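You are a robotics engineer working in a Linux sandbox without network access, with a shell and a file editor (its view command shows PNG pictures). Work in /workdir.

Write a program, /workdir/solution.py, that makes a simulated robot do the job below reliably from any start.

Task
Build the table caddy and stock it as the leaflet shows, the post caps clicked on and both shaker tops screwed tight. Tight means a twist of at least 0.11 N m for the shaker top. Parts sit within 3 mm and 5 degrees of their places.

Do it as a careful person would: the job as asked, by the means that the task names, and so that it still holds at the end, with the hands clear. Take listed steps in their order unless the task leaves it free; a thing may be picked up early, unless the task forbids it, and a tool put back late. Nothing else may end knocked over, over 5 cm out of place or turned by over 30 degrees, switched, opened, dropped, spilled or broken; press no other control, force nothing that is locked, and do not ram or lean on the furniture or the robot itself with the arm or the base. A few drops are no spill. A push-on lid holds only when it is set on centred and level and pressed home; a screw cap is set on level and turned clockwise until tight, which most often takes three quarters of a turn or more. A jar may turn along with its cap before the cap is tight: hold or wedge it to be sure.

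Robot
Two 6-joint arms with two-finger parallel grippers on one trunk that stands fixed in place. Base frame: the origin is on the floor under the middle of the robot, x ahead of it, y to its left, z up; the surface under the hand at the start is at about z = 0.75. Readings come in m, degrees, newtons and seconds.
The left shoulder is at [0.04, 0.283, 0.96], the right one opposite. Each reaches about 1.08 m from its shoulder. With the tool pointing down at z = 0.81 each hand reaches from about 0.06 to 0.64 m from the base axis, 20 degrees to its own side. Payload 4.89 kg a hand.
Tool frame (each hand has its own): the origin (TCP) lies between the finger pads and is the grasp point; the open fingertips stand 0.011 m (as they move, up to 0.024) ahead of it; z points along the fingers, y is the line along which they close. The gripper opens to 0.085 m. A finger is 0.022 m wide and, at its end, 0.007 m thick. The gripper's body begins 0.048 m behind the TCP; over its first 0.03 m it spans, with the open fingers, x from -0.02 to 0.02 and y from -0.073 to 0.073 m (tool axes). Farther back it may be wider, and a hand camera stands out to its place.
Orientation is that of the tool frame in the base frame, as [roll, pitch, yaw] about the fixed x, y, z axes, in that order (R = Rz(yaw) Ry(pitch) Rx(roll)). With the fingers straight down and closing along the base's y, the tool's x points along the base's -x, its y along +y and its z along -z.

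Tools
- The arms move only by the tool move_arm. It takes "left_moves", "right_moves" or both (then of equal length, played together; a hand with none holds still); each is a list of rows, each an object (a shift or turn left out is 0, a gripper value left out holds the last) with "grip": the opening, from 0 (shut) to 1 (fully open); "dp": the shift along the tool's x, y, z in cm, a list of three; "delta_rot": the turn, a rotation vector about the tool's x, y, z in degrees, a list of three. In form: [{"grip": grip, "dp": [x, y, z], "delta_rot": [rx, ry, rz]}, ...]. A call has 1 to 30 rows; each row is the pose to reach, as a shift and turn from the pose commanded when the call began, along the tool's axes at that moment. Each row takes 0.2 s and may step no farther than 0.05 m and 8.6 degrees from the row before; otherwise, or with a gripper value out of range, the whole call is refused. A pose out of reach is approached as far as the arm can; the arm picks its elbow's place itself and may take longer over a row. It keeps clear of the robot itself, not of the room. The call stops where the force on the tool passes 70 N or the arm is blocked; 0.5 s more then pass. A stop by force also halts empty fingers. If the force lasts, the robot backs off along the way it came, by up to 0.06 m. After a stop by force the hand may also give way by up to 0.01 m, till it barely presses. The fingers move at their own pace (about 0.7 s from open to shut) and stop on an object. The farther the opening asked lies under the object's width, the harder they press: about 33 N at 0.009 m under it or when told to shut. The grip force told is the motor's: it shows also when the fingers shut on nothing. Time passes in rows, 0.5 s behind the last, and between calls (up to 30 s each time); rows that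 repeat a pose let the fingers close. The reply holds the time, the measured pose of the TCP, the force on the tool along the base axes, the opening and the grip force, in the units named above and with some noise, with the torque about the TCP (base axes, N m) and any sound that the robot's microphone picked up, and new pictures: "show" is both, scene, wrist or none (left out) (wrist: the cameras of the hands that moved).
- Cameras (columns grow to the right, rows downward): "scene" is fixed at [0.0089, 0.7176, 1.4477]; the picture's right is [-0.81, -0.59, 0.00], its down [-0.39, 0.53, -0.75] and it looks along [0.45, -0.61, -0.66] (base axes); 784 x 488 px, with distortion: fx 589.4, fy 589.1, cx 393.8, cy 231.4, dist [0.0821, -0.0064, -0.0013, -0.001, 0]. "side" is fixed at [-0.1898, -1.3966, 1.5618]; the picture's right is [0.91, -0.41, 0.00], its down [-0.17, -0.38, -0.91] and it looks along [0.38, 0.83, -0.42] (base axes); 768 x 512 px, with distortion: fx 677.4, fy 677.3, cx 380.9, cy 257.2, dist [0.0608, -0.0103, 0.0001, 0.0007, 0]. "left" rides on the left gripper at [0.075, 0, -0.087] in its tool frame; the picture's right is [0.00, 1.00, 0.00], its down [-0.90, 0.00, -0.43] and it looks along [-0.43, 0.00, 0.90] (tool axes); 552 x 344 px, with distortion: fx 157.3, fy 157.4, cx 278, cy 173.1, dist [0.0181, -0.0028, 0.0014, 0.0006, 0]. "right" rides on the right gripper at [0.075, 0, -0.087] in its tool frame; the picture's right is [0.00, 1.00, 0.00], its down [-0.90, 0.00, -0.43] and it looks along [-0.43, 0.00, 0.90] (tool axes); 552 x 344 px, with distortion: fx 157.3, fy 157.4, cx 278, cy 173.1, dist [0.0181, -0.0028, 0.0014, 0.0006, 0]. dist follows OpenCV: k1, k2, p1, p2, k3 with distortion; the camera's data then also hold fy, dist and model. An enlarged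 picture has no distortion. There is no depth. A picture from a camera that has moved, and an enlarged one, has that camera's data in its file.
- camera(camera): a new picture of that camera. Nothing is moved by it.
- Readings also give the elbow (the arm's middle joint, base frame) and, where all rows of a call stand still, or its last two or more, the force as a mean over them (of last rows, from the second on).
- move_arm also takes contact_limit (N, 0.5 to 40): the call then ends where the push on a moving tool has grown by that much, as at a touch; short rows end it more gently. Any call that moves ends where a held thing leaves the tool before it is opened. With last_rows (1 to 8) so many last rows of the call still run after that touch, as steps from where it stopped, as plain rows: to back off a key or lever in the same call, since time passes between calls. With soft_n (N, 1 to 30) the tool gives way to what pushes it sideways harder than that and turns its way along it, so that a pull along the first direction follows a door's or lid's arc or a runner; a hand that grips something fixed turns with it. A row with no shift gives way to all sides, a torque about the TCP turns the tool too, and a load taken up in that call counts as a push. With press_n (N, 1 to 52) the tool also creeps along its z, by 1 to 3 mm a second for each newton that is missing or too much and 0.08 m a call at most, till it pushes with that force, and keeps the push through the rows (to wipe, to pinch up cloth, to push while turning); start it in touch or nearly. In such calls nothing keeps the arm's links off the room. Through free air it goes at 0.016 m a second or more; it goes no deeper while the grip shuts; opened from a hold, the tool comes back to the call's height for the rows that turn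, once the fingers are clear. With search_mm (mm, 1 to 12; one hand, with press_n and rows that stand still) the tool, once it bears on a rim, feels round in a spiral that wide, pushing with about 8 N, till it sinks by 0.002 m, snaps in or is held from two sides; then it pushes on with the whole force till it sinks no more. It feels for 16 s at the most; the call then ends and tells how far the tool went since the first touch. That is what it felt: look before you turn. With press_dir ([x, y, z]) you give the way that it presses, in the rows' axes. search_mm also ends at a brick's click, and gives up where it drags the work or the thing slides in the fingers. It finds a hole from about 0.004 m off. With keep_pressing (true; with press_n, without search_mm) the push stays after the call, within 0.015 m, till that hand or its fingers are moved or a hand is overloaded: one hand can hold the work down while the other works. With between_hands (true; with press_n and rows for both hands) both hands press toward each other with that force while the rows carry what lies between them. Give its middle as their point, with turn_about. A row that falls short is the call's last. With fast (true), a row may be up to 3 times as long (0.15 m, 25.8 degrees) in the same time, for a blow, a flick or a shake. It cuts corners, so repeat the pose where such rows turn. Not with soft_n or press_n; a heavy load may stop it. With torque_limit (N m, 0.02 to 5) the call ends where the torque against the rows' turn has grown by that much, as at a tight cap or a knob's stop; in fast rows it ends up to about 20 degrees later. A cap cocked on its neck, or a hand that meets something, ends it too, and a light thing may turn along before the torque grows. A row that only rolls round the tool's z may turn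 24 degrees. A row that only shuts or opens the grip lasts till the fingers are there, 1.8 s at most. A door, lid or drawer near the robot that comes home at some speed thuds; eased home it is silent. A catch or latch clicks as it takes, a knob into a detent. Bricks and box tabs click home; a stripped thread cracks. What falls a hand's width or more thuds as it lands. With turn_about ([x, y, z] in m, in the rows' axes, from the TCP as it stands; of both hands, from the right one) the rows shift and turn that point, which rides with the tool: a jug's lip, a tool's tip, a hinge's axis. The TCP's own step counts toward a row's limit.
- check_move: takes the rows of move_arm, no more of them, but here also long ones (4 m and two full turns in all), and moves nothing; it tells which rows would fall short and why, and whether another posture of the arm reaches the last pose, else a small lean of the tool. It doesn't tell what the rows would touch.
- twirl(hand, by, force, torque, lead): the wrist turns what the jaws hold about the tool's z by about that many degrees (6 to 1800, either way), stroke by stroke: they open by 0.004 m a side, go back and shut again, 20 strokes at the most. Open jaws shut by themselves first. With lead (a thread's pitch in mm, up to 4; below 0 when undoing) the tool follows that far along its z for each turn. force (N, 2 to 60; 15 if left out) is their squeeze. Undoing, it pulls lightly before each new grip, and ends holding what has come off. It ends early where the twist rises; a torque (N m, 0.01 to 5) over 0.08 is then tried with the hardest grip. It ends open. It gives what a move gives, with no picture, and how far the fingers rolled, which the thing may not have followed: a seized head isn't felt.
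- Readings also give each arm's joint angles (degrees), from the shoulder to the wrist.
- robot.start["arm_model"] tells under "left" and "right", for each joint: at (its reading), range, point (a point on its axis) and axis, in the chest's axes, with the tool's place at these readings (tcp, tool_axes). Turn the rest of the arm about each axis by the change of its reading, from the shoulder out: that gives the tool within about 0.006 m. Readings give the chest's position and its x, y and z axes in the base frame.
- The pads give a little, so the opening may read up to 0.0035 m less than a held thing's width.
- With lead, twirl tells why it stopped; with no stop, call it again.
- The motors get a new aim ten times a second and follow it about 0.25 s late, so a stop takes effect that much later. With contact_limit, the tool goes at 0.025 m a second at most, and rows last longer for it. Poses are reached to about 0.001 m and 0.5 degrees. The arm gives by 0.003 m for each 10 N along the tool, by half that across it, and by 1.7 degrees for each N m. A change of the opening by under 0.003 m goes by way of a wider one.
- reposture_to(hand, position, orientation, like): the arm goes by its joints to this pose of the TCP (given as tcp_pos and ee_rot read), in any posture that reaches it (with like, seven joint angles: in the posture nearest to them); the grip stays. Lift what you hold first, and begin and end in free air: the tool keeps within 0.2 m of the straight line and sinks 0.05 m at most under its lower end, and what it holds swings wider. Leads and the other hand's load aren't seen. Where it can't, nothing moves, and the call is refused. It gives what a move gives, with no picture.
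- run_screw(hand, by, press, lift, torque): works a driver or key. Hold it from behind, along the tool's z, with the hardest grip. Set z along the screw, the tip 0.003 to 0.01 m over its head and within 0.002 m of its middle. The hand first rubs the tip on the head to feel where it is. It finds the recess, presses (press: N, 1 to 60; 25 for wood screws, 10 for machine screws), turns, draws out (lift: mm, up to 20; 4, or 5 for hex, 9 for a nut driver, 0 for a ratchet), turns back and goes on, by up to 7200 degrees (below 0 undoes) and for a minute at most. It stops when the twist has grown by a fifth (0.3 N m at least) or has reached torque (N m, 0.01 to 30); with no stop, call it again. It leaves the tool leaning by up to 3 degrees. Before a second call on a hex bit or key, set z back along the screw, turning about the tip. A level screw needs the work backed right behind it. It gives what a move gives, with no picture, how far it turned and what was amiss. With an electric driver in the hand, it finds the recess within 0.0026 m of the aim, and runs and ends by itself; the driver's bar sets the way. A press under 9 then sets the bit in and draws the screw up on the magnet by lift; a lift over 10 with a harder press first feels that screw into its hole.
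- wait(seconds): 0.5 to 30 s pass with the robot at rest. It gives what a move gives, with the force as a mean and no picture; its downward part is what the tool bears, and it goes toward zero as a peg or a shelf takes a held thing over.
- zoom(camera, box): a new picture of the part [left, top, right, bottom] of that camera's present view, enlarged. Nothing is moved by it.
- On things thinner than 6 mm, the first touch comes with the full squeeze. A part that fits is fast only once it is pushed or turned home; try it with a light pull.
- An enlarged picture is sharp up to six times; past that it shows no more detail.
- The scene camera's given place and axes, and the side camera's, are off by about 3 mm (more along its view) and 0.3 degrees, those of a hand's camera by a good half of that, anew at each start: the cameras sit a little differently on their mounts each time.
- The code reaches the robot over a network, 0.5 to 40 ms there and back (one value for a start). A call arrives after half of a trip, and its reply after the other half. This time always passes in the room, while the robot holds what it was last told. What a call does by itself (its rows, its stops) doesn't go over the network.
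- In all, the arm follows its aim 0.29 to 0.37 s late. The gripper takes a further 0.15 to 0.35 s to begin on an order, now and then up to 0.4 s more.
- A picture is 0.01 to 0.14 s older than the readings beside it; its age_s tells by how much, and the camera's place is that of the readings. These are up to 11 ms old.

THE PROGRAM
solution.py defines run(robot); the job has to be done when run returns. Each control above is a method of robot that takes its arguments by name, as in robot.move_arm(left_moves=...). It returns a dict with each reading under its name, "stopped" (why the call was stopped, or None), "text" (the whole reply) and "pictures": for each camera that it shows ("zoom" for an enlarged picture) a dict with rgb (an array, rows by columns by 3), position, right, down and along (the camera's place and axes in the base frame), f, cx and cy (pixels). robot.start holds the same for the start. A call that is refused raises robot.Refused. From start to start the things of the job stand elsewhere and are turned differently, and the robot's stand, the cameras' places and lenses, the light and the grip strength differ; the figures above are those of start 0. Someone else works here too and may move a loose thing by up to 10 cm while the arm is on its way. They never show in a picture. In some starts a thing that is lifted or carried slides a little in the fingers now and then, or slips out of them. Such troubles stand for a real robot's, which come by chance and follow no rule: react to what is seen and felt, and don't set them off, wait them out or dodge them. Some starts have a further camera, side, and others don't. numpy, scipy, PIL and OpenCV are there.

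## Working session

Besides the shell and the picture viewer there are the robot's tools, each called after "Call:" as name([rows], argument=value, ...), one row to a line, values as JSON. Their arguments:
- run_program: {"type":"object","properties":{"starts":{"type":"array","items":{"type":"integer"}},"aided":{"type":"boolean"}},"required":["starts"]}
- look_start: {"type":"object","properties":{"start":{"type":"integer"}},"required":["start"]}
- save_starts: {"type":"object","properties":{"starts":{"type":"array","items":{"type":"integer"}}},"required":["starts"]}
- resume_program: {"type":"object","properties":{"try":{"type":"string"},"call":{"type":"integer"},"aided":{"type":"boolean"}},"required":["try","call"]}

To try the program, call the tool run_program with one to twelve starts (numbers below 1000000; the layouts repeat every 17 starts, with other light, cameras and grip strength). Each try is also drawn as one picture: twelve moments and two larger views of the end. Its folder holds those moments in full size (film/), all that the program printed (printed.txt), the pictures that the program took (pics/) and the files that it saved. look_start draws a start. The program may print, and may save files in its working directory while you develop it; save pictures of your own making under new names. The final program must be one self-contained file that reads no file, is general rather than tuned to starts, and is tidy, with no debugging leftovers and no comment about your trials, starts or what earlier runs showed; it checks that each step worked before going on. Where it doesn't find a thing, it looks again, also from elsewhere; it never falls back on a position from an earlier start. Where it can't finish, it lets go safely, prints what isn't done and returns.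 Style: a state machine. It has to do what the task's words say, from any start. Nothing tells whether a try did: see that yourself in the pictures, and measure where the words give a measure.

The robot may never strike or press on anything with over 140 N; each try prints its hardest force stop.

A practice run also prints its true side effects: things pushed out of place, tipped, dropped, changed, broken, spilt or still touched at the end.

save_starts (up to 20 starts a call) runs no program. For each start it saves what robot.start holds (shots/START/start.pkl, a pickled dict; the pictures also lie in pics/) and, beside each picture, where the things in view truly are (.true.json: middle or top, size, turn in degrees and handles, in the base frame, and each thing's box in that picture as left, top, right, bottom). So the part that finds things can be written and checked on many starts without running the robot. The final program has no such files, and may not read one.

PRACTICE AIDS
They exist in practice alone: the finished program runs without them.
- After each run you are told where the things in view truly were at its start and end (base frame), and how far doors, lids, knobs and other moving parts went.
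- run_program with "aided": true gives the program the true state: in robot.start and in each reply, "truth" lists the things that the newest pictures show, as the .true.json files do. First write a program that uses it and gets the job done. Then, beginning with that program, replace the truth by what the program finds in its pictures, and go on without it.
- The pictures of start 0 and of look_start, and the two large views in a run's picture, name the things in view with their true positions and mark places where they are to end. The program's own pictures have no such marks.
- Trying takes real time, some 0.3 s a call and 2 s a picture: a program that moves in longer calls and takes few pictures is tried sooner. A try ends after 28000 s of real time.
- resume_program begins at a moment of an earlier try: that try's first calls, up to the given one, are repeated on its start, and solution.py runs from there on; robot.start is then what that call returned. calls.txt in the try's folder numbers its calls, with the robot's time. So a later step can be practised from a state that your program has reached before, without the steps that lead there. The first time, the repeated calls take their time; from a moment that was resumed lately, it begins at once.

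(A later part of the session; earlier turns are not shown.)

```bash
cd /workdir; cat dev/src/50_arm.py dev/src/60_world.py
```

```text
# ---------------------------------------------------------------------- arms

OPEN = 0.085
LIMB = 0.065


def fingertip(width):
    """How far the fingertips stand ahead of the TCP at this opening."""
    return np.sqrt(0.0575 ** 2 - (0.037 - (0.0854 - width) / 2) ** 2) - 0.033


@functools.cache
def finger_shape(opening):
    """The two fingers at an opening in whole millimetres."""
    shape, inner, tip = Shape(), opening / 2, fingertip(opening * MM) / MM
    for side in (-1, 1):
        for half, thick, near, far in [(11, 7.5, 0, 5), (11, 10.5, 5, 7.5), (11, 13.5, 7.5, 37), (14, 18, 37, 40.5), (15.5, 34, 40.5, 58)]:
            shape.block((-half, side * inner, tip - near), (half, side * (inner + thick), tip - far))
        shape.block((-19.5, side * (inner - 3), tip - 44), (19.5, side * (inner + 14), -50))
        shape.block((-11.5, side * inner, tip - 58), (11.5, side * min(inner + 44, 73), -55))
    return shape.finish()


def palm_shape():
    """The gripper's body, with the camera and its bracket."""
    shape = Shape(8)
    for low, high in [((-20, -50, -48), (20, 50, -100)), ((-11.5, -73, -55), (11.5, 73, -95)), ((-57, -17, -85), (-31, 17, -125)),
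                      ((62, -15, -85), (98, 15, -118)), ((30, -10, -100), (80, 10, -150))]:
        shape.block(low, high)
    shape.cylinder(39, -230, -88)
    return shape.finish()


PALM = palm_shape()


def hand(width):
    """The hand at an opening, as (shape, pose in the tool frame) pairs."""
    return [(finger_shape(int(round(width / MM))), np.eye(4)), (PALM, np.eye(4))]


class Arm:
    """One arm: its kinematics, and moves along paths given in the base frame."""

    LIMITS = np.array([(-120, 120), (-38, 100), (18, 156), (-50, 255), (28, 152), (-170, 170)])
    SCATTER = np.diag([1.0 * MM] * 3 + [0.0026] * 3) ** 2

    def __init__(self, link, name):
        self.link, self.name, self.side = link, name, 1 if name == "left" else -1
        model = link.readings["arm_model"][name]
        points, axis = np.array(model["point"]) + link.readings["chest position"], np.array(model["axis"][1])
        self.shoulder = points[0]
        self.upper, self.fore = (norm(np.cross(points[b] - points[a], axis)) for a, b in ((1, 3), (3, 4)))
        self.offset = (points[5] - points[0]) @ axis
        self.knuckle = norm((points[6] - points[5])[:2])
        self.tool = points[5, 2] - link.readings[name + "_tcp_pos"][2]
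        self.aim, self.doubt = self.tcp, 0.1 * self.SCATTER
        self.rest = moved(DOWN, (0.42, 0.3 * self.side, 1.1))
        self.parking = moved(DOWN, (0.38, 0.55 * self.side, 1.1))
        self.camera = Camera()
        self.load = None

    def reading(self, what):
        return np.array(self.link.readings[f"{self.name}_{what}"], float)

    @property
    def tcp(self):
        return pose(Rotation.from_euler("xyz", self.reading("ee_rot"), degrees=True).as_matrix(), self.reading("tcp_pos"))

    @property
    def width(self):
        return float(self.reading("gripper_width"))

    @property
    def force(self):
        return self.reading("contact_force")

    @property
    def moment(self):
        return self.reading("moment")

    @property
    def parked(self):
        return norm((self.aim - self.parking)[:3, 3]) < 0.02

    def posture(self, T):
        """Joint angles (degrees) for tool poses, and the bends of the arm from shoulder to wrist."""
        z = T[..., :3, 2]
        wrist = T[..., :3, 3] - self.tool * z
        out = wrist - self.shoulder
        swivel = np.arctan2(out[..., 1], out[..., 0]) - np.arcsin(np.clip(self.offset / norm(out[..., :2]), -1, 1))
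        ahead = np.stack([np.cos(swivel), np.sin(swivel), 0 * swivel], -1)
        across = np.cross(Z, ahead)
        link = unit(np.cross(z, across))
        r, h = np.sum((out - self.knuckle * link) * ahead, -1), (out - self.knuckle * link)[..., 2]
        bend = np.arccos(np.clip((r * r + h * h - self.upper ** 2 - self.fore ** 2) / (2 * self.upper * self.fore), -1, 1))
        lean = np.arctan2(r, h) - np.arctan2(self.fore * np.sin(bend), self.upper + self.fore * np.cos(bend))
        pitch = lean + bend + np.arctan2(link[..., 2], np.sum(link * ahead, -1))
        splay = math.pi / 2 + self.side * np.arcsin(np.clip(np.sum(z * across, -1), -1, 1))
        back = -T[..., :3, 0]
        roll = self.side * np.arctan2(-np.sum(np.cross(link, back) * z, -1), np.sum(link * back, -1))
        elbow = self.shoulder + self.upper * (np.sin(lean)[..., None] * ahead + np.cos(lean)[..., None] * Z)
        inner = wrist - self.knuckle * link
        aside = self.offset * across
        chain = np.stack([self.shoulder + aside, elbow + aside, elbow, inner - aside, inner, wrist], -2)
        return np.degrees(np.stack([-self.side * swivel, lean, bend, pitch, splay, roll], -1)), chain

    def slack(self, T):
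        """Degrees to the nearest joint limit; below 0 where a pose is out of reach or near the trunk."""
        joints, chain = self.posture(T)
        slack = np.minimum(joints - self.LIMITS[:, 0], self.LIMITS[:, 1] - joints).min(-1)
        wrist = chain[..., 4:, :]
        return np.where(np.all(wrist[..., 0] > np.where(wrist[..., 2] < 1.1, 0.165, 0.11), -1), slack, -1)

    def limbs(self, T):
        """The centres of spheres of radius LIMB that cover the arm from shoulder to wrist."""
        chain, marks = self.posture(T)[1], np.r_[np.linspace(0, 1, 7), 1.5, np.linspace(2, 3, 7), 3.5, 4, 4.5, 5]
        first = np.minimum(marks.astype(int), 4)
        return chain[..., first, :] + (marks - first)[:, None] * (chain[..., first + 1, :] - chain[..., first, :])

    def body(self, width=None):
        """The hand and what it holds, as (shape, pose in the tool frame) pairs."""
        return hand(self.width if width is None else width) + ([(self.load.kind.shape, self.load.held)] if self.load else [])

    def arc(self, A, B):
        """Poses along the straight line from A to B, turning the way that the wrist allows."""
        ends = self.posture(np.stack([A, B]))[0][:, 5]
        tip = swing(A[:3, 2], B[:3, 2])
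        count = 1 + int(max(norm(B[:3, 3] - A[:3, 3]) / 0.015, abs(ends[1] - ends[0]) / 4, norm(tip) / 0.05))
        share = np.arange(1, count + 1)[:, None] / count
        path = pose(rotation(share * tip) @ A[:3, :3], A[:3, 3] + share * (B[:3, 3] - A[:3, 3]))
        roll = ends[0] + share[:, 0] * (ends[1] - ends[0])
        return path @ spin(Z, self.side * (self.posture(path)[0][:, 5] - roll))

    def _rows(self, path, step):
        """The poses of a path, respaced to rows of at most step metres and 8 degrees."""
        path = np.concatenate([[self.aim], path])
        cost = np.maximum(norm(np.diff(path[:, :3, 3], axis=0)) / step, angle_between(path[:-1], path[1:]) / 8)
        marks = np.concatenate([[0], np.cumsum(cost + 1e-9)])
        places = np.interp(np.linspace(0, marks[-1], 1 + math.ceil(marks[-1]))[1:], marks, np.arange(len(path)))
        starts = np.minimum(places.astype(int), len(path) - 2)
        return [blend(path[k], path[k + 1], place - k) for k, place in zip(starts, places)]

    def row(self, T):
        local = inv(self.aim) @ T
        return {"dp": list(local[:3, 3] * 100), "delta_rot": list(np.degrees(turn_between(np.eye(4), local)))}

    def play(self, poses, width=None, **options):
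        """One row for each pose.  Tells whether the move ran to its end."""
        while poses:
            count = max(1, np.argmax(np.append(angle_between(self.aim, np.array(poses[:30])) > 170, True)))
            part, poses, before = poses[:count], poses[count:], self.aim
            rows = [self.row(T) for T in part]
            if width is not None:
                rows[0]["grip"] = float(np.clip(width / OPEN, 0, 1))
            reply = self.link.call("move_arm", **{self.name + "_moves": rows}, **options)
            self.aim = trued(part[-1])
            pressing = "press_n" in options
            short = not pressing and (norm((self.tcp - self.aim)[:3, 3]) > 0.012 or angle_between(self.tcp, self.aim) > 4)
            if reply["stopped"] or pressing or short:
                self.aim, self.doubt = self.tcp, self.SCATTER
            elif norm((self.aim - before)[:3, 3]) > 0.015 and norm(self.force) < 4:
                self._track((self.aim - before)[:3, 3])
            if self.load:
                self.load.pose = self.tcp @ self.load.held
                if self.width < self.load.grasp.width - 4 * MM:
                    raise Trouble(f"the {self.drop().kind.name} slipped out of the fingers")
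            if reply["stopped"] or short:
                return False
        return True

    def _track(self, way):
        """Rows count from the commanded pose, which no reading gives: a Kalman filter follows it by where the tool arrives."""
        carry = np.eye(6)
        carry[:3, 3:] = np.cross(way, np.eye(3))
        doubt = carry @ self.doubt @ carry.T + 0.01 * self.SCATTER
        gain = doubt @ np.linalg.inv(doubt + self.SCATTER)
        error = gain @ np.r_[(self.tcp - self.aim)[:3, 3], turn_between(self.aim, self.tcp)]
        self.aim, self.doubt = moved(turned(self.aim, error[3:], self.aim[:3, 3]), error[:3]), doubt - gain @ doubt

    def follow(self, *legs, width=None, step=0.045, rest=1, **options):
        """Move along the legs (poses, or stacks of poses), with a short pause between them."""
        poses, start = [], self.aim
        for leg in legs:
            poses += poses[-1:] + self._rows(np.reshape(leg, (-1, 4, 4)), step)
            self.aim = poses[-1]
        self.aim = start
        return self.play(poses + poses[-1:] * rest, width, **options)

    def ease(self, goal, limit, step=0.004):
        """Move straight to a pose, stopping at a touch.  Gives the distance by which that fell short."""
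        return 0.0 if self.follow(goal, step=step, rest=0, contact_limit=limit) else norm((self.tcp - goal)[:3, 3])

    def inch(self, T, rows=3):
        """A small step, with a steady reading at its end.  The joints stick, so the next step makes up for part of the miss."""
        self.play([T] * rows)
        self.aim, self.doubt = blend(self.aim, self.tcp, 0.45), self.SCATTER

    def settle(self, T):
        """Make up for what the last move missed a pose by."""
        for _ in range(4):
            if norm((self.tcp - T)[:3, 3]) > 1.1 * MM:
                self.inch(T, 1)

    def sink_to(self, goal):
        """Come down to a pose slowly and exactly.  Tells whether the way was free."""
        if self.ease(moved(goal, 3.3 * MM * Z), 4):
            return False
        for above, rows in ((2.2, 1), (1.1, 1), (0, 3)):
            self.inch(moved(goal, above * MM * Z), rows)
        return True

    def grip(self, width):
        self.play([self.aim], width)
        return self.width

    def drop(self):
        """Note that the hand no longer holds its load."""
        part, self.load = self.load, None
        part.sure = False
        return part


class Link:
    """The calls to the robot, with the newest readings and what was heard."""

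    def __init__(self, robot):
        self.robot, self.readings, self.heard = robot, dict(robot.start), []

    def call(self, name, **arguments):
        reply = getattr(self.robot, name)(**arguments)
        self.readings.update(reply)
        self.heard += [line for line in reply["text"].splitlines() if line.startswith("heard")]
        return reply



# ------------------------------------------------------- the model of the table

class Part:
    """A thing on the table: where it is believed to be, whether that is sure, how it is held, and on which seat it sits.

    Its likeness is above 1 if the last close look showed it beyond doubt."""

    def __init__(self, kind, T, sure=False):
        self.kind, self.pose, self.sure, self.likeness = kind, T, sure, 0.0
        self.grasp, self.seat, self.failures = None, None, 0

    @property
    def loose(self):
        return self.seat is None and self.kind not in (*FLAT, LEAFLET)

    @property
    def held(self):
        return inv(self.grasp.tool)

    @property
    def middle(self):
        return at(self.pose, self.kind.shape.middle)

    @property
    def hull(self):
        return apply(self.pose, self.kind.shape.hull)

    def gap(self, other, limit):
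        return self.kind.shape.gap(other.kind.shape, (inv(self.pose) @ other.pose)[None], limit)[0]

    def clashes(self, other):
        """Whether the two claim the same room.  A top may sit over the neck of a pot."""
        on_neck = self.kind is TOP and other.kind in (SALT, PEPPER) and self.middle[2] > other.middle[2] + 0.03
        return not on_neck and self.gap(other, MM) < -5 * MM


def footprint(points, margin):
    """The cells of GRID that lie under the points' convex hull, grown by a margin (or shrunk, if that is negative)."""
    mask = np.zeros(GRID.shape[:2], np.uint8)
    cv2.fillConvexPoly(mask, cv2.convexHull(np.column_stack(cells(points)[::-1]).astype(np.int32)), 1)
    outside, inside = (cv2.distanceTransform(image, cv2.DIST_L2, 5) * CELL for image in (1 - mask, mask))
    return outside - inside <= margin


def clearance(heights, layers, limit=28):
    """For each layer of cells over GRID, their distance from a relief, up to a limit (in cells)."""
    flat = np.array([cv2.distanceTransform(np.uint8(heights <= k * CELL), cv2.DIST_L2, 5).clip(0, limit) ** 2 for k in range(layers)])
    for k in reversed(range(layers)):
        below = flat[max(k - limit, 0):k + 1]
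        flat[k] = (np.sqrt(np.min(below + np.arange(len(below), dtype=np.float32)[::-1, None, None] ** 2, 0)) - 0.5) * CELL
    return flat


class World:
    """The parts, the clutter around them and the two arms; it tells how much room a move has."""

    LAYERS = 84

    def __init__(self, arms):
        self.arms, self.parts, self.heights, self.clutter = arms, [], np.zeros(GRID.shape[:2]), None
        self.table, self.wanted = np.zeros(GRID.shape[:2], bool), None
        self.note_relief()

    def other(self, arm):
        return self.arms[arm is self.arms[0]]

    def shapes(self, *ignore):
        return [(part.kind.shape, part.pose) for part in self.parts if part not in ignore]

    def note_relief(self, heights=np.nan):
        """Whatever rises from the table is clutter, unless a known part accounts for it.  Where things stand, there is table."""
        self.heights = np.where(np.isnan(heights), self.heights, heights)
        clutter = self.heights.copy()
        for part in self.parts:
            if part.sure or part.kind in (MAT, EMPTY_RACK):
                self.table[cells(part.hull)] = True
            if part.kind is not MAT:
                top = np.inf if part.kind is BASE and part.sure else part.hull[:, 2].max() - TABLE
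                own = footprint(part.hull, 0.02) & (self.heights < top + 0.03)
                clutter[own] = 0
                self.heights[own & part.sure] = 0
        clutter = ndimage.grey_opening(np.where(clutter > 0.018, clutter, 0), 3)
        if not np.array_equal(clutter, self.clutter):
            self.table |= (clutter > 0) & (np.abs(GRID[..., 0] - 0.68) < 0.12)
            self.clutter, self.room = clutter, clearance(clutter, self.LAYERS)

    def free_spots(self, part):
        """Some level places for the part, first those that have room all round, suit both arms and are far from a wanted part."""
        radius, levels = norm(part.kind.shape.high[:2]), np.zeros(GRID.shape[:2])
        free, vacant = footprint(GRID[self.table], -radius - 0.01), self.room[0] > 0.01
        for thing in self.parts:
            if thing.kind is MAT:
                inside = footprint(thing.hull, -radius - 0.004)
                free &= inside | ~footprint(thing.hull, radius + 0.008)
                levels[inside] = MAT_TOP
            elif thing is not part:
                vacant &= ~footprint(thing.hull, 0)
        room = ndimage.distance_transform_edt(vacant) * CELL - radius
        usable, chosen = free & (room > 0.012), []
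        spots = (GRID + levels[..., None] * Z)[usable]
        costs = norm(spots - (0.46, 0, TABLE)) - 4 * np.minimum(room[usable], 0.07)
        if self.wanted not in (None, part):
            costs -= 6 * np.minimum(norm(spots - self.wanted.middle), radius + 0.13)
        spots = spots[np.argsort(costs)]
        while len(spots) and len(chosen) < 16:
            chosen.append(spots[0])
            spots = spots[norm(spots - spots[0]) > 0.06]
        return chosen

    def corner(self):
        """The table stands in a corner.  The arms keep to a smaller x and y than these, short of its walls; the rack needs more room."""
        return 0.92, max([0.69] + [part.middle[1] + 0.35 for part in self.parts if part.kind is EMPTY_RACK])

    def room_at(self, points):
        """The distance of points from the table, the walls and the clutter."""
        above = points[..., 2] - TABLE
        layer = np.clip(np.round(above / CELL).astype(int), 0, self.LAYERS - 1)
        clutter = self.room[(layer, *cells(points))] + np.maximum(above - self.LAYERS * CELL, 0)
        return np.min([above, clutter, *(wall - points[..., k] for k, wall in enumerate(self.corner()))], 0)

    def gap(self, body, poses, ignore=(), limit=0.03):
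        """For each tool pose, the least gap between the body and the things on the table, up to a limit."""
        gaps = np.full(len(poses), limit)
        for shape, offset in body:
            placed = poses @ offset
            gaps = np.minimum(gaps, self.room_at(apply(placed, np.vstack([shape.probes[::5], shape.hull]))).min(-1))
            for obstacle, T in self.shapes(*ignore):
                gaps = np.minimum(gaps, obstacle.gap(shape, inv(T) @ placed, limit))
        return gaps

    def elbow_room(self, arm, body, poses, other_pose=None, limit=0.04):
        """For each tool pose, the least gap to the other arm, and from this arm's limbs to the clutter."""
        other = self.other(arm)
        there = other.aim if other_pose is None else other_pose
        mine, theirs = arm.limbs(poses), other.limbs(there)
        gaps = np.minimum(norm(mine[:, :, None] - theirs).min((1, 2)) - 2 * LIMB, self.room_at(mine).min(1) - LIMB)
        for shape, offset in body:
            gaps = np.minimum(gaps, shape.nearest(apply(inv(poses @ offset), theirs), LIMB + limit) - LIMB)
        for obstacle, T in other.body():
            gaps = np.minimum(gaps, obstacle.nearest((mine - (there @ T)[:3, 3]) @ (there @ T)[:3, :3], LIMB + limit) - LIMB)
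            for shape, offset in body:
                gaps = np.minimum(gaps, obstacle.gap(shape, inv(there @ T) @ poses @ offset, limit))
        return gaps

    def route(self, arm, goal, width=None, squeeze=False):
        """Legs that take the arm to the goal: up, across clear of everything, and down.  None if there is no way.

        With squeeze, a way will do that passes the other arm with less room than usual."""
        start, body, loads = arm.aim, arm.body(max(arm.width, width or 0)), [a.load for a in self.arms]
        ends = np.minimum(self.gap(body, np.stack([start, goal]), loads), self.elbow_room(arm, body, np.stack([start, goal])))
        if ends[1] < 3 * MM:
            return None
        for (margin, pardon), detour in itertools.product([(0.028, 0), (0.012, 0)] + [(0.012, 0.012)] * squeeze, (False, True)):
            for height in [0, *np.arange(0.88, 1.2, 0.04)]:
                up, over = (moved(T, Z * max(height - T[2, 3], 0)) for T in (start, goal))
                vias = [pose(arm.rest[:3, :3], [*arm.rest[:2, 3], max(up[2, 3], over[2, 3])])] * detour
                across = [arm.arc(A, B) for A, B in itertools.pairwise([up, *vias, over])]
                legs = [(arm.arc(start, up), min(ends[0], margin) - 2 * MM), (np.concatenate(across), margin),
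                        (arm.arc(over, goal), min(ends[1], margin) - 2 * MM)]
                if (all(arm.slack(leg).min() > min(0, arm.slack(start)) - 0.01 for leg, _ in legs)
                        and all(self.gap(body, leg, loads).min() > least for leg, least in legs)
                        and all(self.elbow_room(arm, body, leg).min() > least - pardon for leg, least in legs)):
                    return [legs[0][0]] * int(up[2, 3] > start[2, 3]) + across + [legs[2][0]] * int(over[2, 3] > goal[2, 3])
        return None
```

```bash
cd /workdir; cat dev/src/65_moves.py dev/src/67_finder.py
```

```text
# ------------------------------------------------------------ moving and looking

def bearings(elevations, every=30):
    """Unit vectors all round, at the given elevations (degrees)."""
    return np.array([at(spin(Z, azimuth) @ spin(Y, -elevation), X) for elevation in elevations for azimuth in range(0, 360, every)])


OVERHEAD, ASLANT = bearings((78, 64)), bearings((55, 42), 15)


class Body:
    """The robot's two arms and cameras, moved with regard to the model of the table."""

    def __init__(self, robot):
        self.link = Link(robot)
        self.arms = self.left, self.right = Arm(self.link, "left"), Arm(self.link, "right")
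        self.world = World(self.arms)

    def handiest(self, point):
        """The two arms, first the one on the side of the point."""
        return self.arms if point[1] > 0.03 else self.arms[::-1]

    def travel(self, arm, goal, width=None, rest=1):
        """Take the arm to a pose through free air; the other arm makes way if it is free and would be too near."""
        legs, other = self.world.route(arm, goal, width), self.world.other(arm)
        if not other.load and (legs is None or self.world.elbow_room(arm, arm.body(), goal[None])[0] < 0.03):
            self.park(other)
            legs = self.world.route(arm, goal, width)
        if legs is None:
            raise Trouble(f"the {arm.name} arm found no way")
        if not arm.follow(*legs, width=width, rest=rest):
            raise Trouble(f"the {arm.name} arm was stopped on its way")

    def park(self, arm):
        """Take the arm out of the way; if the other one bars that, it draws back first."""
        if arm.parked:
            return
        legs, other = self.world.route(arm, arm.parking), self.world.other(arm)
        if legs is None and (back := self.world.route(other, other.rest, squeeze=True)):
            other.follow(*back, rest=0)
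        legs = legs or self.world.route(arm, arm.parking, squeeze=True)
        if legs is None or not arm.follow(*legs, rest=0):
            raise Trouble(f"the {arm.name} arm cannot get out of the way")

    def zoom(self, arm, box):
        picture = self.link.call("zoom", camera=arm.name, box=[float(edge) for edge in box])["pictures"]["zoom"]
        other = self.world.other(arm)
        screens = [(hand(arm.width)[0][0], arm.tcp), *((shape, other.tcp @ T) for shape, T in hand(other.width))]
        return View(picture, arm.camera, arm.tcp, screens)

    def peek(self, arm, point, radius):
        """An enlarged picture of a ball about a point, from where the hand is."""
        local = at(inv(arm.tcp @ CAMERA), point)
        ray = local[:2] / local[2]
        half = FRAME / 2 / np.clip(FRAME[1] / 2 * local[2] / (FOCAL * radius * math.hypot(1, ray[1])), 1, 6)
        centre = np.clip(FOCAL * ray * (1 + 0.018 * ray @ ray) + FRAME / 2 + (2, 1), half, FRAME - half)
        return self.zoom(arm, [*(centre - half), *(centre + half)])

    def stations(self, arm, point, radius, directions, distances, leans=(0, 25)):
        """Reachable tool poses from which the camera has the ball about a point in the free part of its picture."""
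        directions, distances = np.asarray(directions), np.asarray(distances, float)
        eyes = (point + distances[:, None, None] * directions).reshape(-1, 1, 1, 3)
        tips = unit(np.cross(-Z, point - eyes)) * np.radians(leans)[:, None, None]
        R = rotation(tips.reshape(-1, 3)).reshape(len(eyes), -1, 1, 3, 3) @ (spin(Z, np.arange(0, 360, 15)) @ DOWN)[:, :3, :3]
        sight = ((point - eyes)[..., None, :] @ R)[..., 0, :]
        ahead, aside = (np.degrees(np.arctan2(sight[..., k], sight[..., 2])) for k in (0, 1))
        spread = np.degrees(np.arctan(radius / sight[..., 2]))
        poses = pose(R, eyes - R @ CAMERA[:3, 3])[(np.abs(ahead + 3) < np.maximum(24 - spread, 6)) & (np.abs(aside) < 60 - spread)]
        return poses[arm.slack(poses) > 4]

    def effort(self, arm, poses):
        """About how many rows it takes to get to each pose."""
        roll = np.abs(arm.posture(poses)[0][..., 5] - arm.posture(arm.aim)[0][5])
        lean = np.degrees(norm(swing(arm.aim[:3, 2], poses[..., :3, 2])))
        return np.maximum(norm(poses[..., :3, 3] - arm.aim[:3, 3]) / 0.045, (roll + lean) / 8) + 40 / np.clip(arm.slack(poses), 2, 20)

    def has_room(self, arm, T, margin=0.029):
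        """Whether the arm can stand at a pose.  The other arm makes way if it is free, and needs room to go down if not."""
        other, body = self.world.other(arm), arm.body()
        theirs = [other.aim, moved(other.aim, -0.1 * Z)] if other.load else [other.parking]
        return (self.world.gap(body, T[None], [a.load for a in self.arms])[0] > margin
                and all(self.world.elbow_room(arm, body, T[None], there)[0] > margin for there in theirs))

    def in_sight(self, eye, points, ignore=()):
        """The share of the points that nothing hides from the eye."""
        rays = points[:, None] + np.linspace(0.12, 1, 25)[:, None] * (eye - points)[:, None]
        hidden = self.world.room_at(rays).min(1) < 0
        for shape, T in self.world.shapes(*ignore):
            if norm(at(T, shape.middle) - rays).min() < shape.reach + 0.01:
                hidden |= shape.hides(at(inv(T), eye), apply(inv(T), points))
        for arm in self.arms:
            if norm(at(arm.aim, CAMERA[:3, 3]) - eye) > 0.01 and arm.load:
                for shape, T in hand(arm.width):
                    hidden |= shape.hides(at(inv(arm.aim @ T), eye), apply(inv(arm.aim @ T), points))
        return 1 - hidden.mean()

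    def go_to_see(self, points, radius, directions, distances, ignore=()):
        """Bring a free hand's camera to the handiest place from which the points are in plain sight.  Gives its arm, if any."""
        middle, found = (points.min(0) + points.max(0)) / 2, []
        for arm in self.handiest(middle):
            if arm.load or max((entry[0] for entry in found), default=0) > 0.7:
                continue
            poses, tried = self.stations(arm, middle, radius, directions, distances), []
            for T in poses[np.argsort(self.effort(arm, poses) + 0.1 * (180 - tilt(poses)))][:400]:
                eye = at(T, CAMERA[:3, 3])
                if all(norm(eye - other) > MM for other in tried) and self.has_room(arm, T):
                    tried.append(eye)
                    found.append((self.in_sight(eye, points, ignore), arm, T))
                    if found[-1][0] > 0.9 or len(tried) > 20:
                        break
        for _, arm, T in sorted(found, key=lambda entry: -entry[0])[:4]:
            try:
                self.travel(arm, T, rest=2)
                return arm
            except Trouble:
                pass
        return None

    def posts(self, arm, base):
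        """Close pictures of those posts of the base that the camera has in its field."""
        points = apply(base.pose, np.array([(a * POST[0], b * POST[1], 60) for a, b in CORNERS]) * MM)
        local = apply(inv(arm.tcp @ CAMERA), points)
        inside = np.all(np.abs(local[:, :2]) * FOCAL < local[:, 2:] * (FRAME / 2 - 10), 1)
        return [self.peek(arm, point, 0.03) for point in points[inside]]

    def calibrate(self, base):
        """Find how both cameras sit on their mounts, and the base's exact place, from widely differing views of its posts."""
        views = []
        for arm in self.arms[::-1]:
            poses = self.stations(arm, at(base.pose, 0.07 * Z), 0.03, bearings((60,)), (0.23, 0.27, 0.45), (0, 30))
            poses = poses[arm.slack(poses) > 8]
            looks = np.hstack([5 * at(poses, CAMERA[:3, 3]), poses[:, :3, 0], poses[:, :3, 2]])
            novelty, taken = 9 - 0.01 * self.effort(arm, poses), 0
            while taken < 5 and novelty.max() > 0:
                k = novelty.argmax()
                novelty[k] = 0
                if self.has_room(arm, poses[k]):
                    self.travel(arm, poses[k], rest=2)
                    views += self.posts(arm, base)
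                    novelty, taken = np.minimum(novelty, norm(looks - looks[k])), taken + 1
        return fit(BASE.shape, base.pose, views, freedom((3, 3, 0.3), (0.01, 0.01, 2)), self.world.shapes(base),
                   (20, 14, 10, 6, 4, 3, 3), [arm.camera for arm in self.arms])


# ------------------------------------------------------ keeping track of the parts

KIT = {CARTON: 1, WAD: 1, CHILLI: 1, SALT: 1, PICKS: 1, PEPPER: 1, TOP: 2, CAP: 4}
SWEEPS = (0.53, 0.4, 0.66)


class Finder(Body):
    """Finding the parts, and measuring how they lie: on the table, in the hand and in the caddy."""

    def __init__(self, robot):
        super().__init__(robot)
        self.base = Part(BASE, spin(Z, -90))
        self.parts = self.world.parts
        self.parts.append(self.base)

    def loose(self, *kinds):
        return [part for part in self.parts if part.loose and part.kind in kinds]

    def screens(self, *parts):
        """What may hide the parts: all others but those that are merely suspected."""
        return self.world.shapes(*parts, *(other for other in self.loose(*KIT) if not other.sure))

    def looks(self, part):
        """The shape that a part shows, and what may hide it.  The base shows as one with the parts that are fixed on it."""
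        members = [other for other in self.parts if part is self.base and other.seat is not None and other.kind in FIXED]
        shape = Shape()
        for kind, T in [(part.kind, np.eye(4)), *((member.kind, member.seat) for member in members)]:
            shape.add(kind.shape, T)
        return shape.finish(), self.screens(part, *members)

    def sweep(self, x, y=None):
        """Look down from a row of places across the whole table, or about y.  Gives the pictures and the relief."""
        rows = [(arm, 0.04 + arm.side * np.arange(-0.04, 0.61, 0.08)) for arm in self.arms]
        if y is not None:
            rows = [(next(arm for arm in self.handiest((x, y)) if not arm.load), y + np.arange(-0.2, 0.21, 0.08))]
        sweeps = []
        for arm, ys in rows:
            self.park(self.world.other(arm))
            R = (spin(Z, 90 * arm.side) @ DOWN)[:3, :3]
            poses = pose(R, np.outer(ys, Y) + (x, 0, 1.24) - R @ CAMERA[:3, 3])
            sweeps.append([])
            for T in poses[arm.slack(poses) > 2]:
                if self.has_room(arm, T, 0.02):
                    self.travel(arm, T, rest=2)
                    sweeps[-1].append(self.zoom(arm, (140, 0, 416, 172)))
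            if y is None:
                arm.camera.cast = np.median(np.vstack([view.hues[::4, 150:400:4, :2] for view in sweeps[-1]]), (0, 1))
        heights = relief(sweeps)
        self.world.note_relief(heights)
        return sum(sweeps, []), heights

    def move_caddy(self, T):
        """Take the base to be at a new pose, with all that sits on it."""
        change, self.base.pose = T @ inv(self.base.pose), T
        for part in self.parts:
            if part.seat is not None:
                part.pose = change @ part.pose

    def find_base(self):
        """Sweep the table till the base is found, and calibrate the cameras on it.  Gives the last sweep."""
        for x in SWEEPS:
            views, heights = self.sweep(x)
            for _, T in detect(BASE, views, heights, [], 2):
                self.base.pose = T if heading(T) < 0 else T @ spin(Z, 180)
                self.world.note_relief()
                result = self.calibrate(self.base)
                if result.support > 0.45:
                    self.base.pose, self.base.sure = result.pose, True
                    return views, heights
                for arm in self.arms:
                    arm.camera.mount = np.zeros(6)
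        raise Trouble("the base is not to be seen")

    def match_caddy(self, views, play):
        """The best fit of the caddy to some pictures: where it was, or some play (mm) from there."""
        if not views:
            raise Trouble("the caddy cannot be looked at")
        (shape, screens), before = self.looks(self.base), self.base.pose
        poses = jostled(shape, np.repeat([before], 200 * play, 0), freedom((play, play, 0), (0, 0, play / 2)))
        found = breed(Kind("caddy", shape, WALNUT, 60, tint=0), poses, views, freedom((10, 10, 0), (0, 0, 5)), resting=False)[1]
        screens = screens if self.base.sure else ()
        return best_fit(shape, [before, found], views, freedom((2, 2, 0.02), (0, 0, 1)), screens, (12, 8, 5, 3))

    def take_stock(self, views, heights):
        """Put on the model what a sweep shows of the leaflet, the rack, the mat and the loose parts."""
        self.parts += [Part(LEAFLET, T, sure=True) for T in find_leaflet(self.world.heights)]
        for kind, tries in ((FULL_RACK, 3), (MAT, 1)):
            for _, T in detect(kind, views, heights, [], tries)[:1]:
                T = fit(kind.shape, T, facing(views, T[:3, 3], 6), freedom((4, 4, 0.3), (0.01, 0.01, 2)), (), (6, 4, 3, 2)).pose
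                self.parts += [Part(MAT, T)] if kind is MAT else [Part(EMPTY_RACK, T), *(Part(board, T @ seat(x, y, 8)) for board, x, y in RACK)]
        for kind, count in KIT.items():
            taken = [(part.kind.shape, part.pose) for part in self.parts if part.kind not in FLAT]
            self.parts += [Part(kind, T) for _, T in detect(kind, views, heights, taken, count + 6)[:count]]
        self.world.note_relief()

    def study(self, part):
        """Look closely at a loose part from two sides.  If it is not there, it is struck from the model."""
        kind, views = part.kind, []
        radius = max(0.05, kind.shape.reach * (0.75 if kind in BOARDS else 1) + 0.012)
        points = apply(part.pose, kind.inside[:8]) * (1, 1, 0) + part.hull[:, 2].max() * Z
        for side in (1, -1):
            if kind in BOARDS and tilt(part.pose) < 45:
                directions = [way for way in bearings((62,), 15) if side * way @ part.pose[:3, 1] > 0.35]
            else:
                directions = [way for way in OVERHEAD if all(way @ unit(view.eye - part.middle) < 0.92 for view in views)]
            arm = self.go_to_see(points, radius, directions, (0.26, 0.33), [part])
            views += [self.peek(arm, part.middle, radius)] if arm else []
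        if views:
            result = identify(kind, part.pose, views, self.screens(part))
            part.pose = result.pose
            rivals = [other for other in self.parts if other is not part and other.kind not in FLAT and part.clashes(other)]
            colour = 1 if kind in BOARDS else colouring(kind, part.pose, views)
            possible = result.count > 30 and not any(other.sure for other in rivals)
            part.likeness = possible * min(result.support / (0.52 if kind in LIDS else 0.42), colour / 0.2)
            part.sure = part.likeness > 1
        for phantom in rivals if part.sure else [part]:
            self.parts.remove(phantom)
        self.world.note_relief()
        return part.sure

    def seek(self, kind, near=None):
        """Sweep the table, first near a point, till a further part of the kind is found and confirmed, or nearly so."""
        rows, misses = [(x, None) for x in SWEEPS], []
        if near is not None:
            rows.insert(0, (np.clip(near[0], *SWEEPS[1:]), np.clip(near[1], -0.4, 0.4)))
        for row in rows:
            views, heights = self.sweep(*row)
            taken = [(part.kind.shape, part.pose) for part in self.parts if part.kind not in FLAT and (part.sure or part.kind is kind)]
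            suspects = [Part(kind, T) for _, T in detect(kind, views, heights, taken, 12, least=0.1)]
            for part in [part for part in suspects if all(norm(part.middle - miss.middle) > 0.015 for miss in misses)][:4]:
                misses.append(part)
                self.parts.append(part)
                if self.study(part):
                    return part
        for part in sorted(misses, key=lambda miss: -miss.likeness):
            if part.likeness > 0.8:
                part.sure = True
                self.parts.append(part)
                return part
        raise Trouble(f"a {kind.name} is not to be found")

    def confirm(self, part):
        """The part, measured afresh if there is any doubt; or another of its kind, if it has gone."""
        if part.sure or self.study(part):
            return part
        found = self.seek(part.kind, part.middle)
        found.failures = part.failures
        return found

    def still_there(self, arm, part, point, radius=0.05):
        """Whether a last look, from where the hand is, shows the part's edges near a point where they are expected."""
        shape, screens = self.looks(part)
        result = fit(shape, part.pose, [self.peek(arm, point, radius)], freedom((2, 2, 0.1), (0.1, 0.1, 2)), screens, (10, 6, 4, 3))
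        least, most = (0.45, 2 * MM) if part is self.base else (0.3, 2.5 * MM)
        return result.count < 12 or (result.support > least and norm(at(result.pose @ inv(part.pose), point) - point) < most)

    def caddy_views(self, arm):
        return [self.peek(arm, at(self.base.pose, (x, 0, 0.055)), 0.095) for x in (-0.065, 0.065)]

    def refit_base(self, views):
        result = self.match_caddy(views, 15)
        if result.support < 0.3 or norm(apply(result.pose, BASE.shape.hull) - self.base.hull).max() > 0.012:
            self.base.sure = False
            raise Trouble("the caddy is not where it was")
        self.move_caddy(result.pose)

    def refit_load(self, arm, watcher=None):
        """Measure how the load sits in the fingers, by the hand's own camera and that of a watching arm.  Tells whether it could."""
        part = arm.load
        shape, lookers = part.kind.shape, [looker for looker in (arm, watcher) if looker]
        views = [self.peek(looker, part.middle, shape.reach + 0.012) for looker in lookers]
        free = freedom((3, 0.3, 3), (0.2, 3, 0.2), arm.tcp)
        starts = [part.pose, breed(part.kind, part.pose[None], views, 2 * free, resting=False)[1]]
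        result = best_fit(shape, starts, views, free, self.screens(part), (14, 8, 5, 3))
        if measured := result.support > (0.52 if part.kind is CAP else 0.3):
            part.pose, part.grasp = result.pose, part.grasp._replace(tool=inv(result.pose) @ arm.tcp)
        return measured

    def watch(self, part, also=np.zeros((0, 3))):
        """Bring the free hand's camera to where it sees a face of the held part, and some further points.  Gives its arm, if any."""
        points = np.vstack([apply(part.pose, part.kind.inside[:8]), also])
        directions = ASLANT[np.abs(ASLANT @ part.pose[:3, 1]) > 0.35]
        return self.go_to_see(points, 0.09, directions, (0.32, 0.42), [part, self.base])

    def view_caddy(self, parts):
        """Pictures of the caddy and close ones of some parts in it, from both sides of its handle.  The base is measured afresh."""
        views, close, all_round = [], [], np.vstack([bearings((66,), 15), bearings((55,), 15)])
        for side in (1, -1):
            points = apply(self.base.pose, [(x, side * 0.03, 0.09) for x in (-0.1, -0.075, 0.075, 0.1)])
            directions = all_round[side * all_round @ self.base.pose[:3, 1] > 0.25]
            if arm := self.go_to_see(points, 0.09, directions, (0.3, 0.38), [part for part in self.parts if not part.loose]):
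                views += self.caddy_views(arm)
                close += [self.peek(arm, part.middle + 0.02 * Z, part.kind.shape.reach) for part in parts]
        self.refit_base(views)
        return close or views

    def examine(self, part, views):
        """Measure a part in the caddy.  Tells whether it is there at all."""
        nominal = self.base.pose @ part.seat
        starts, reaches = [nominal], (7, 5, 3, 2)
        if part.kind in POTS:
            starts, reaches = nominal @ spin(Z, np.array([0, -7, 7, -14, 14, -21, 21, -28, 28])), (15, 9, 5, 3, 2)
        elif part.kind in PACKS:
            starts, reaches = [nominal @ shift(x * MM, y * MM) for x, y in ((0, 0), (4, 0), (-4, 0), (0, 4), (0, -4))], (9, 5, 3, 2)
        elif part.kind is DIVIDER:
            starts = nominal @ spin(Z, np.array([0, -7, 7]))
        result = best_fit(part.kind.shape, starts, views, freedom((2, 2, 0.3), (0.05, 0.05, 3), nominal), self.screens(part), reaches)
        if result.count > 20:
            part.pose = result.pose
        return result.count <= 20 or result.support > 0.3

    def found_seated(self, part):
        """Whether a close look shows a part in its place in the caddy after all; if not, it counts as loose again."""
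        seat, part.seat, part.sure = part.seat, None, False
        if self.study(part) and norm((part.pose - self.base.pose @ seat)[:3, 3]) < 0.009 and tilt(part.pose) < 5:
            part.seat = seat
            part.pose = min(part.pose @ turns(part.kind), key=lambda T: angle_between(T, self.base.pose @ seat))
        return part.seat is not None
```

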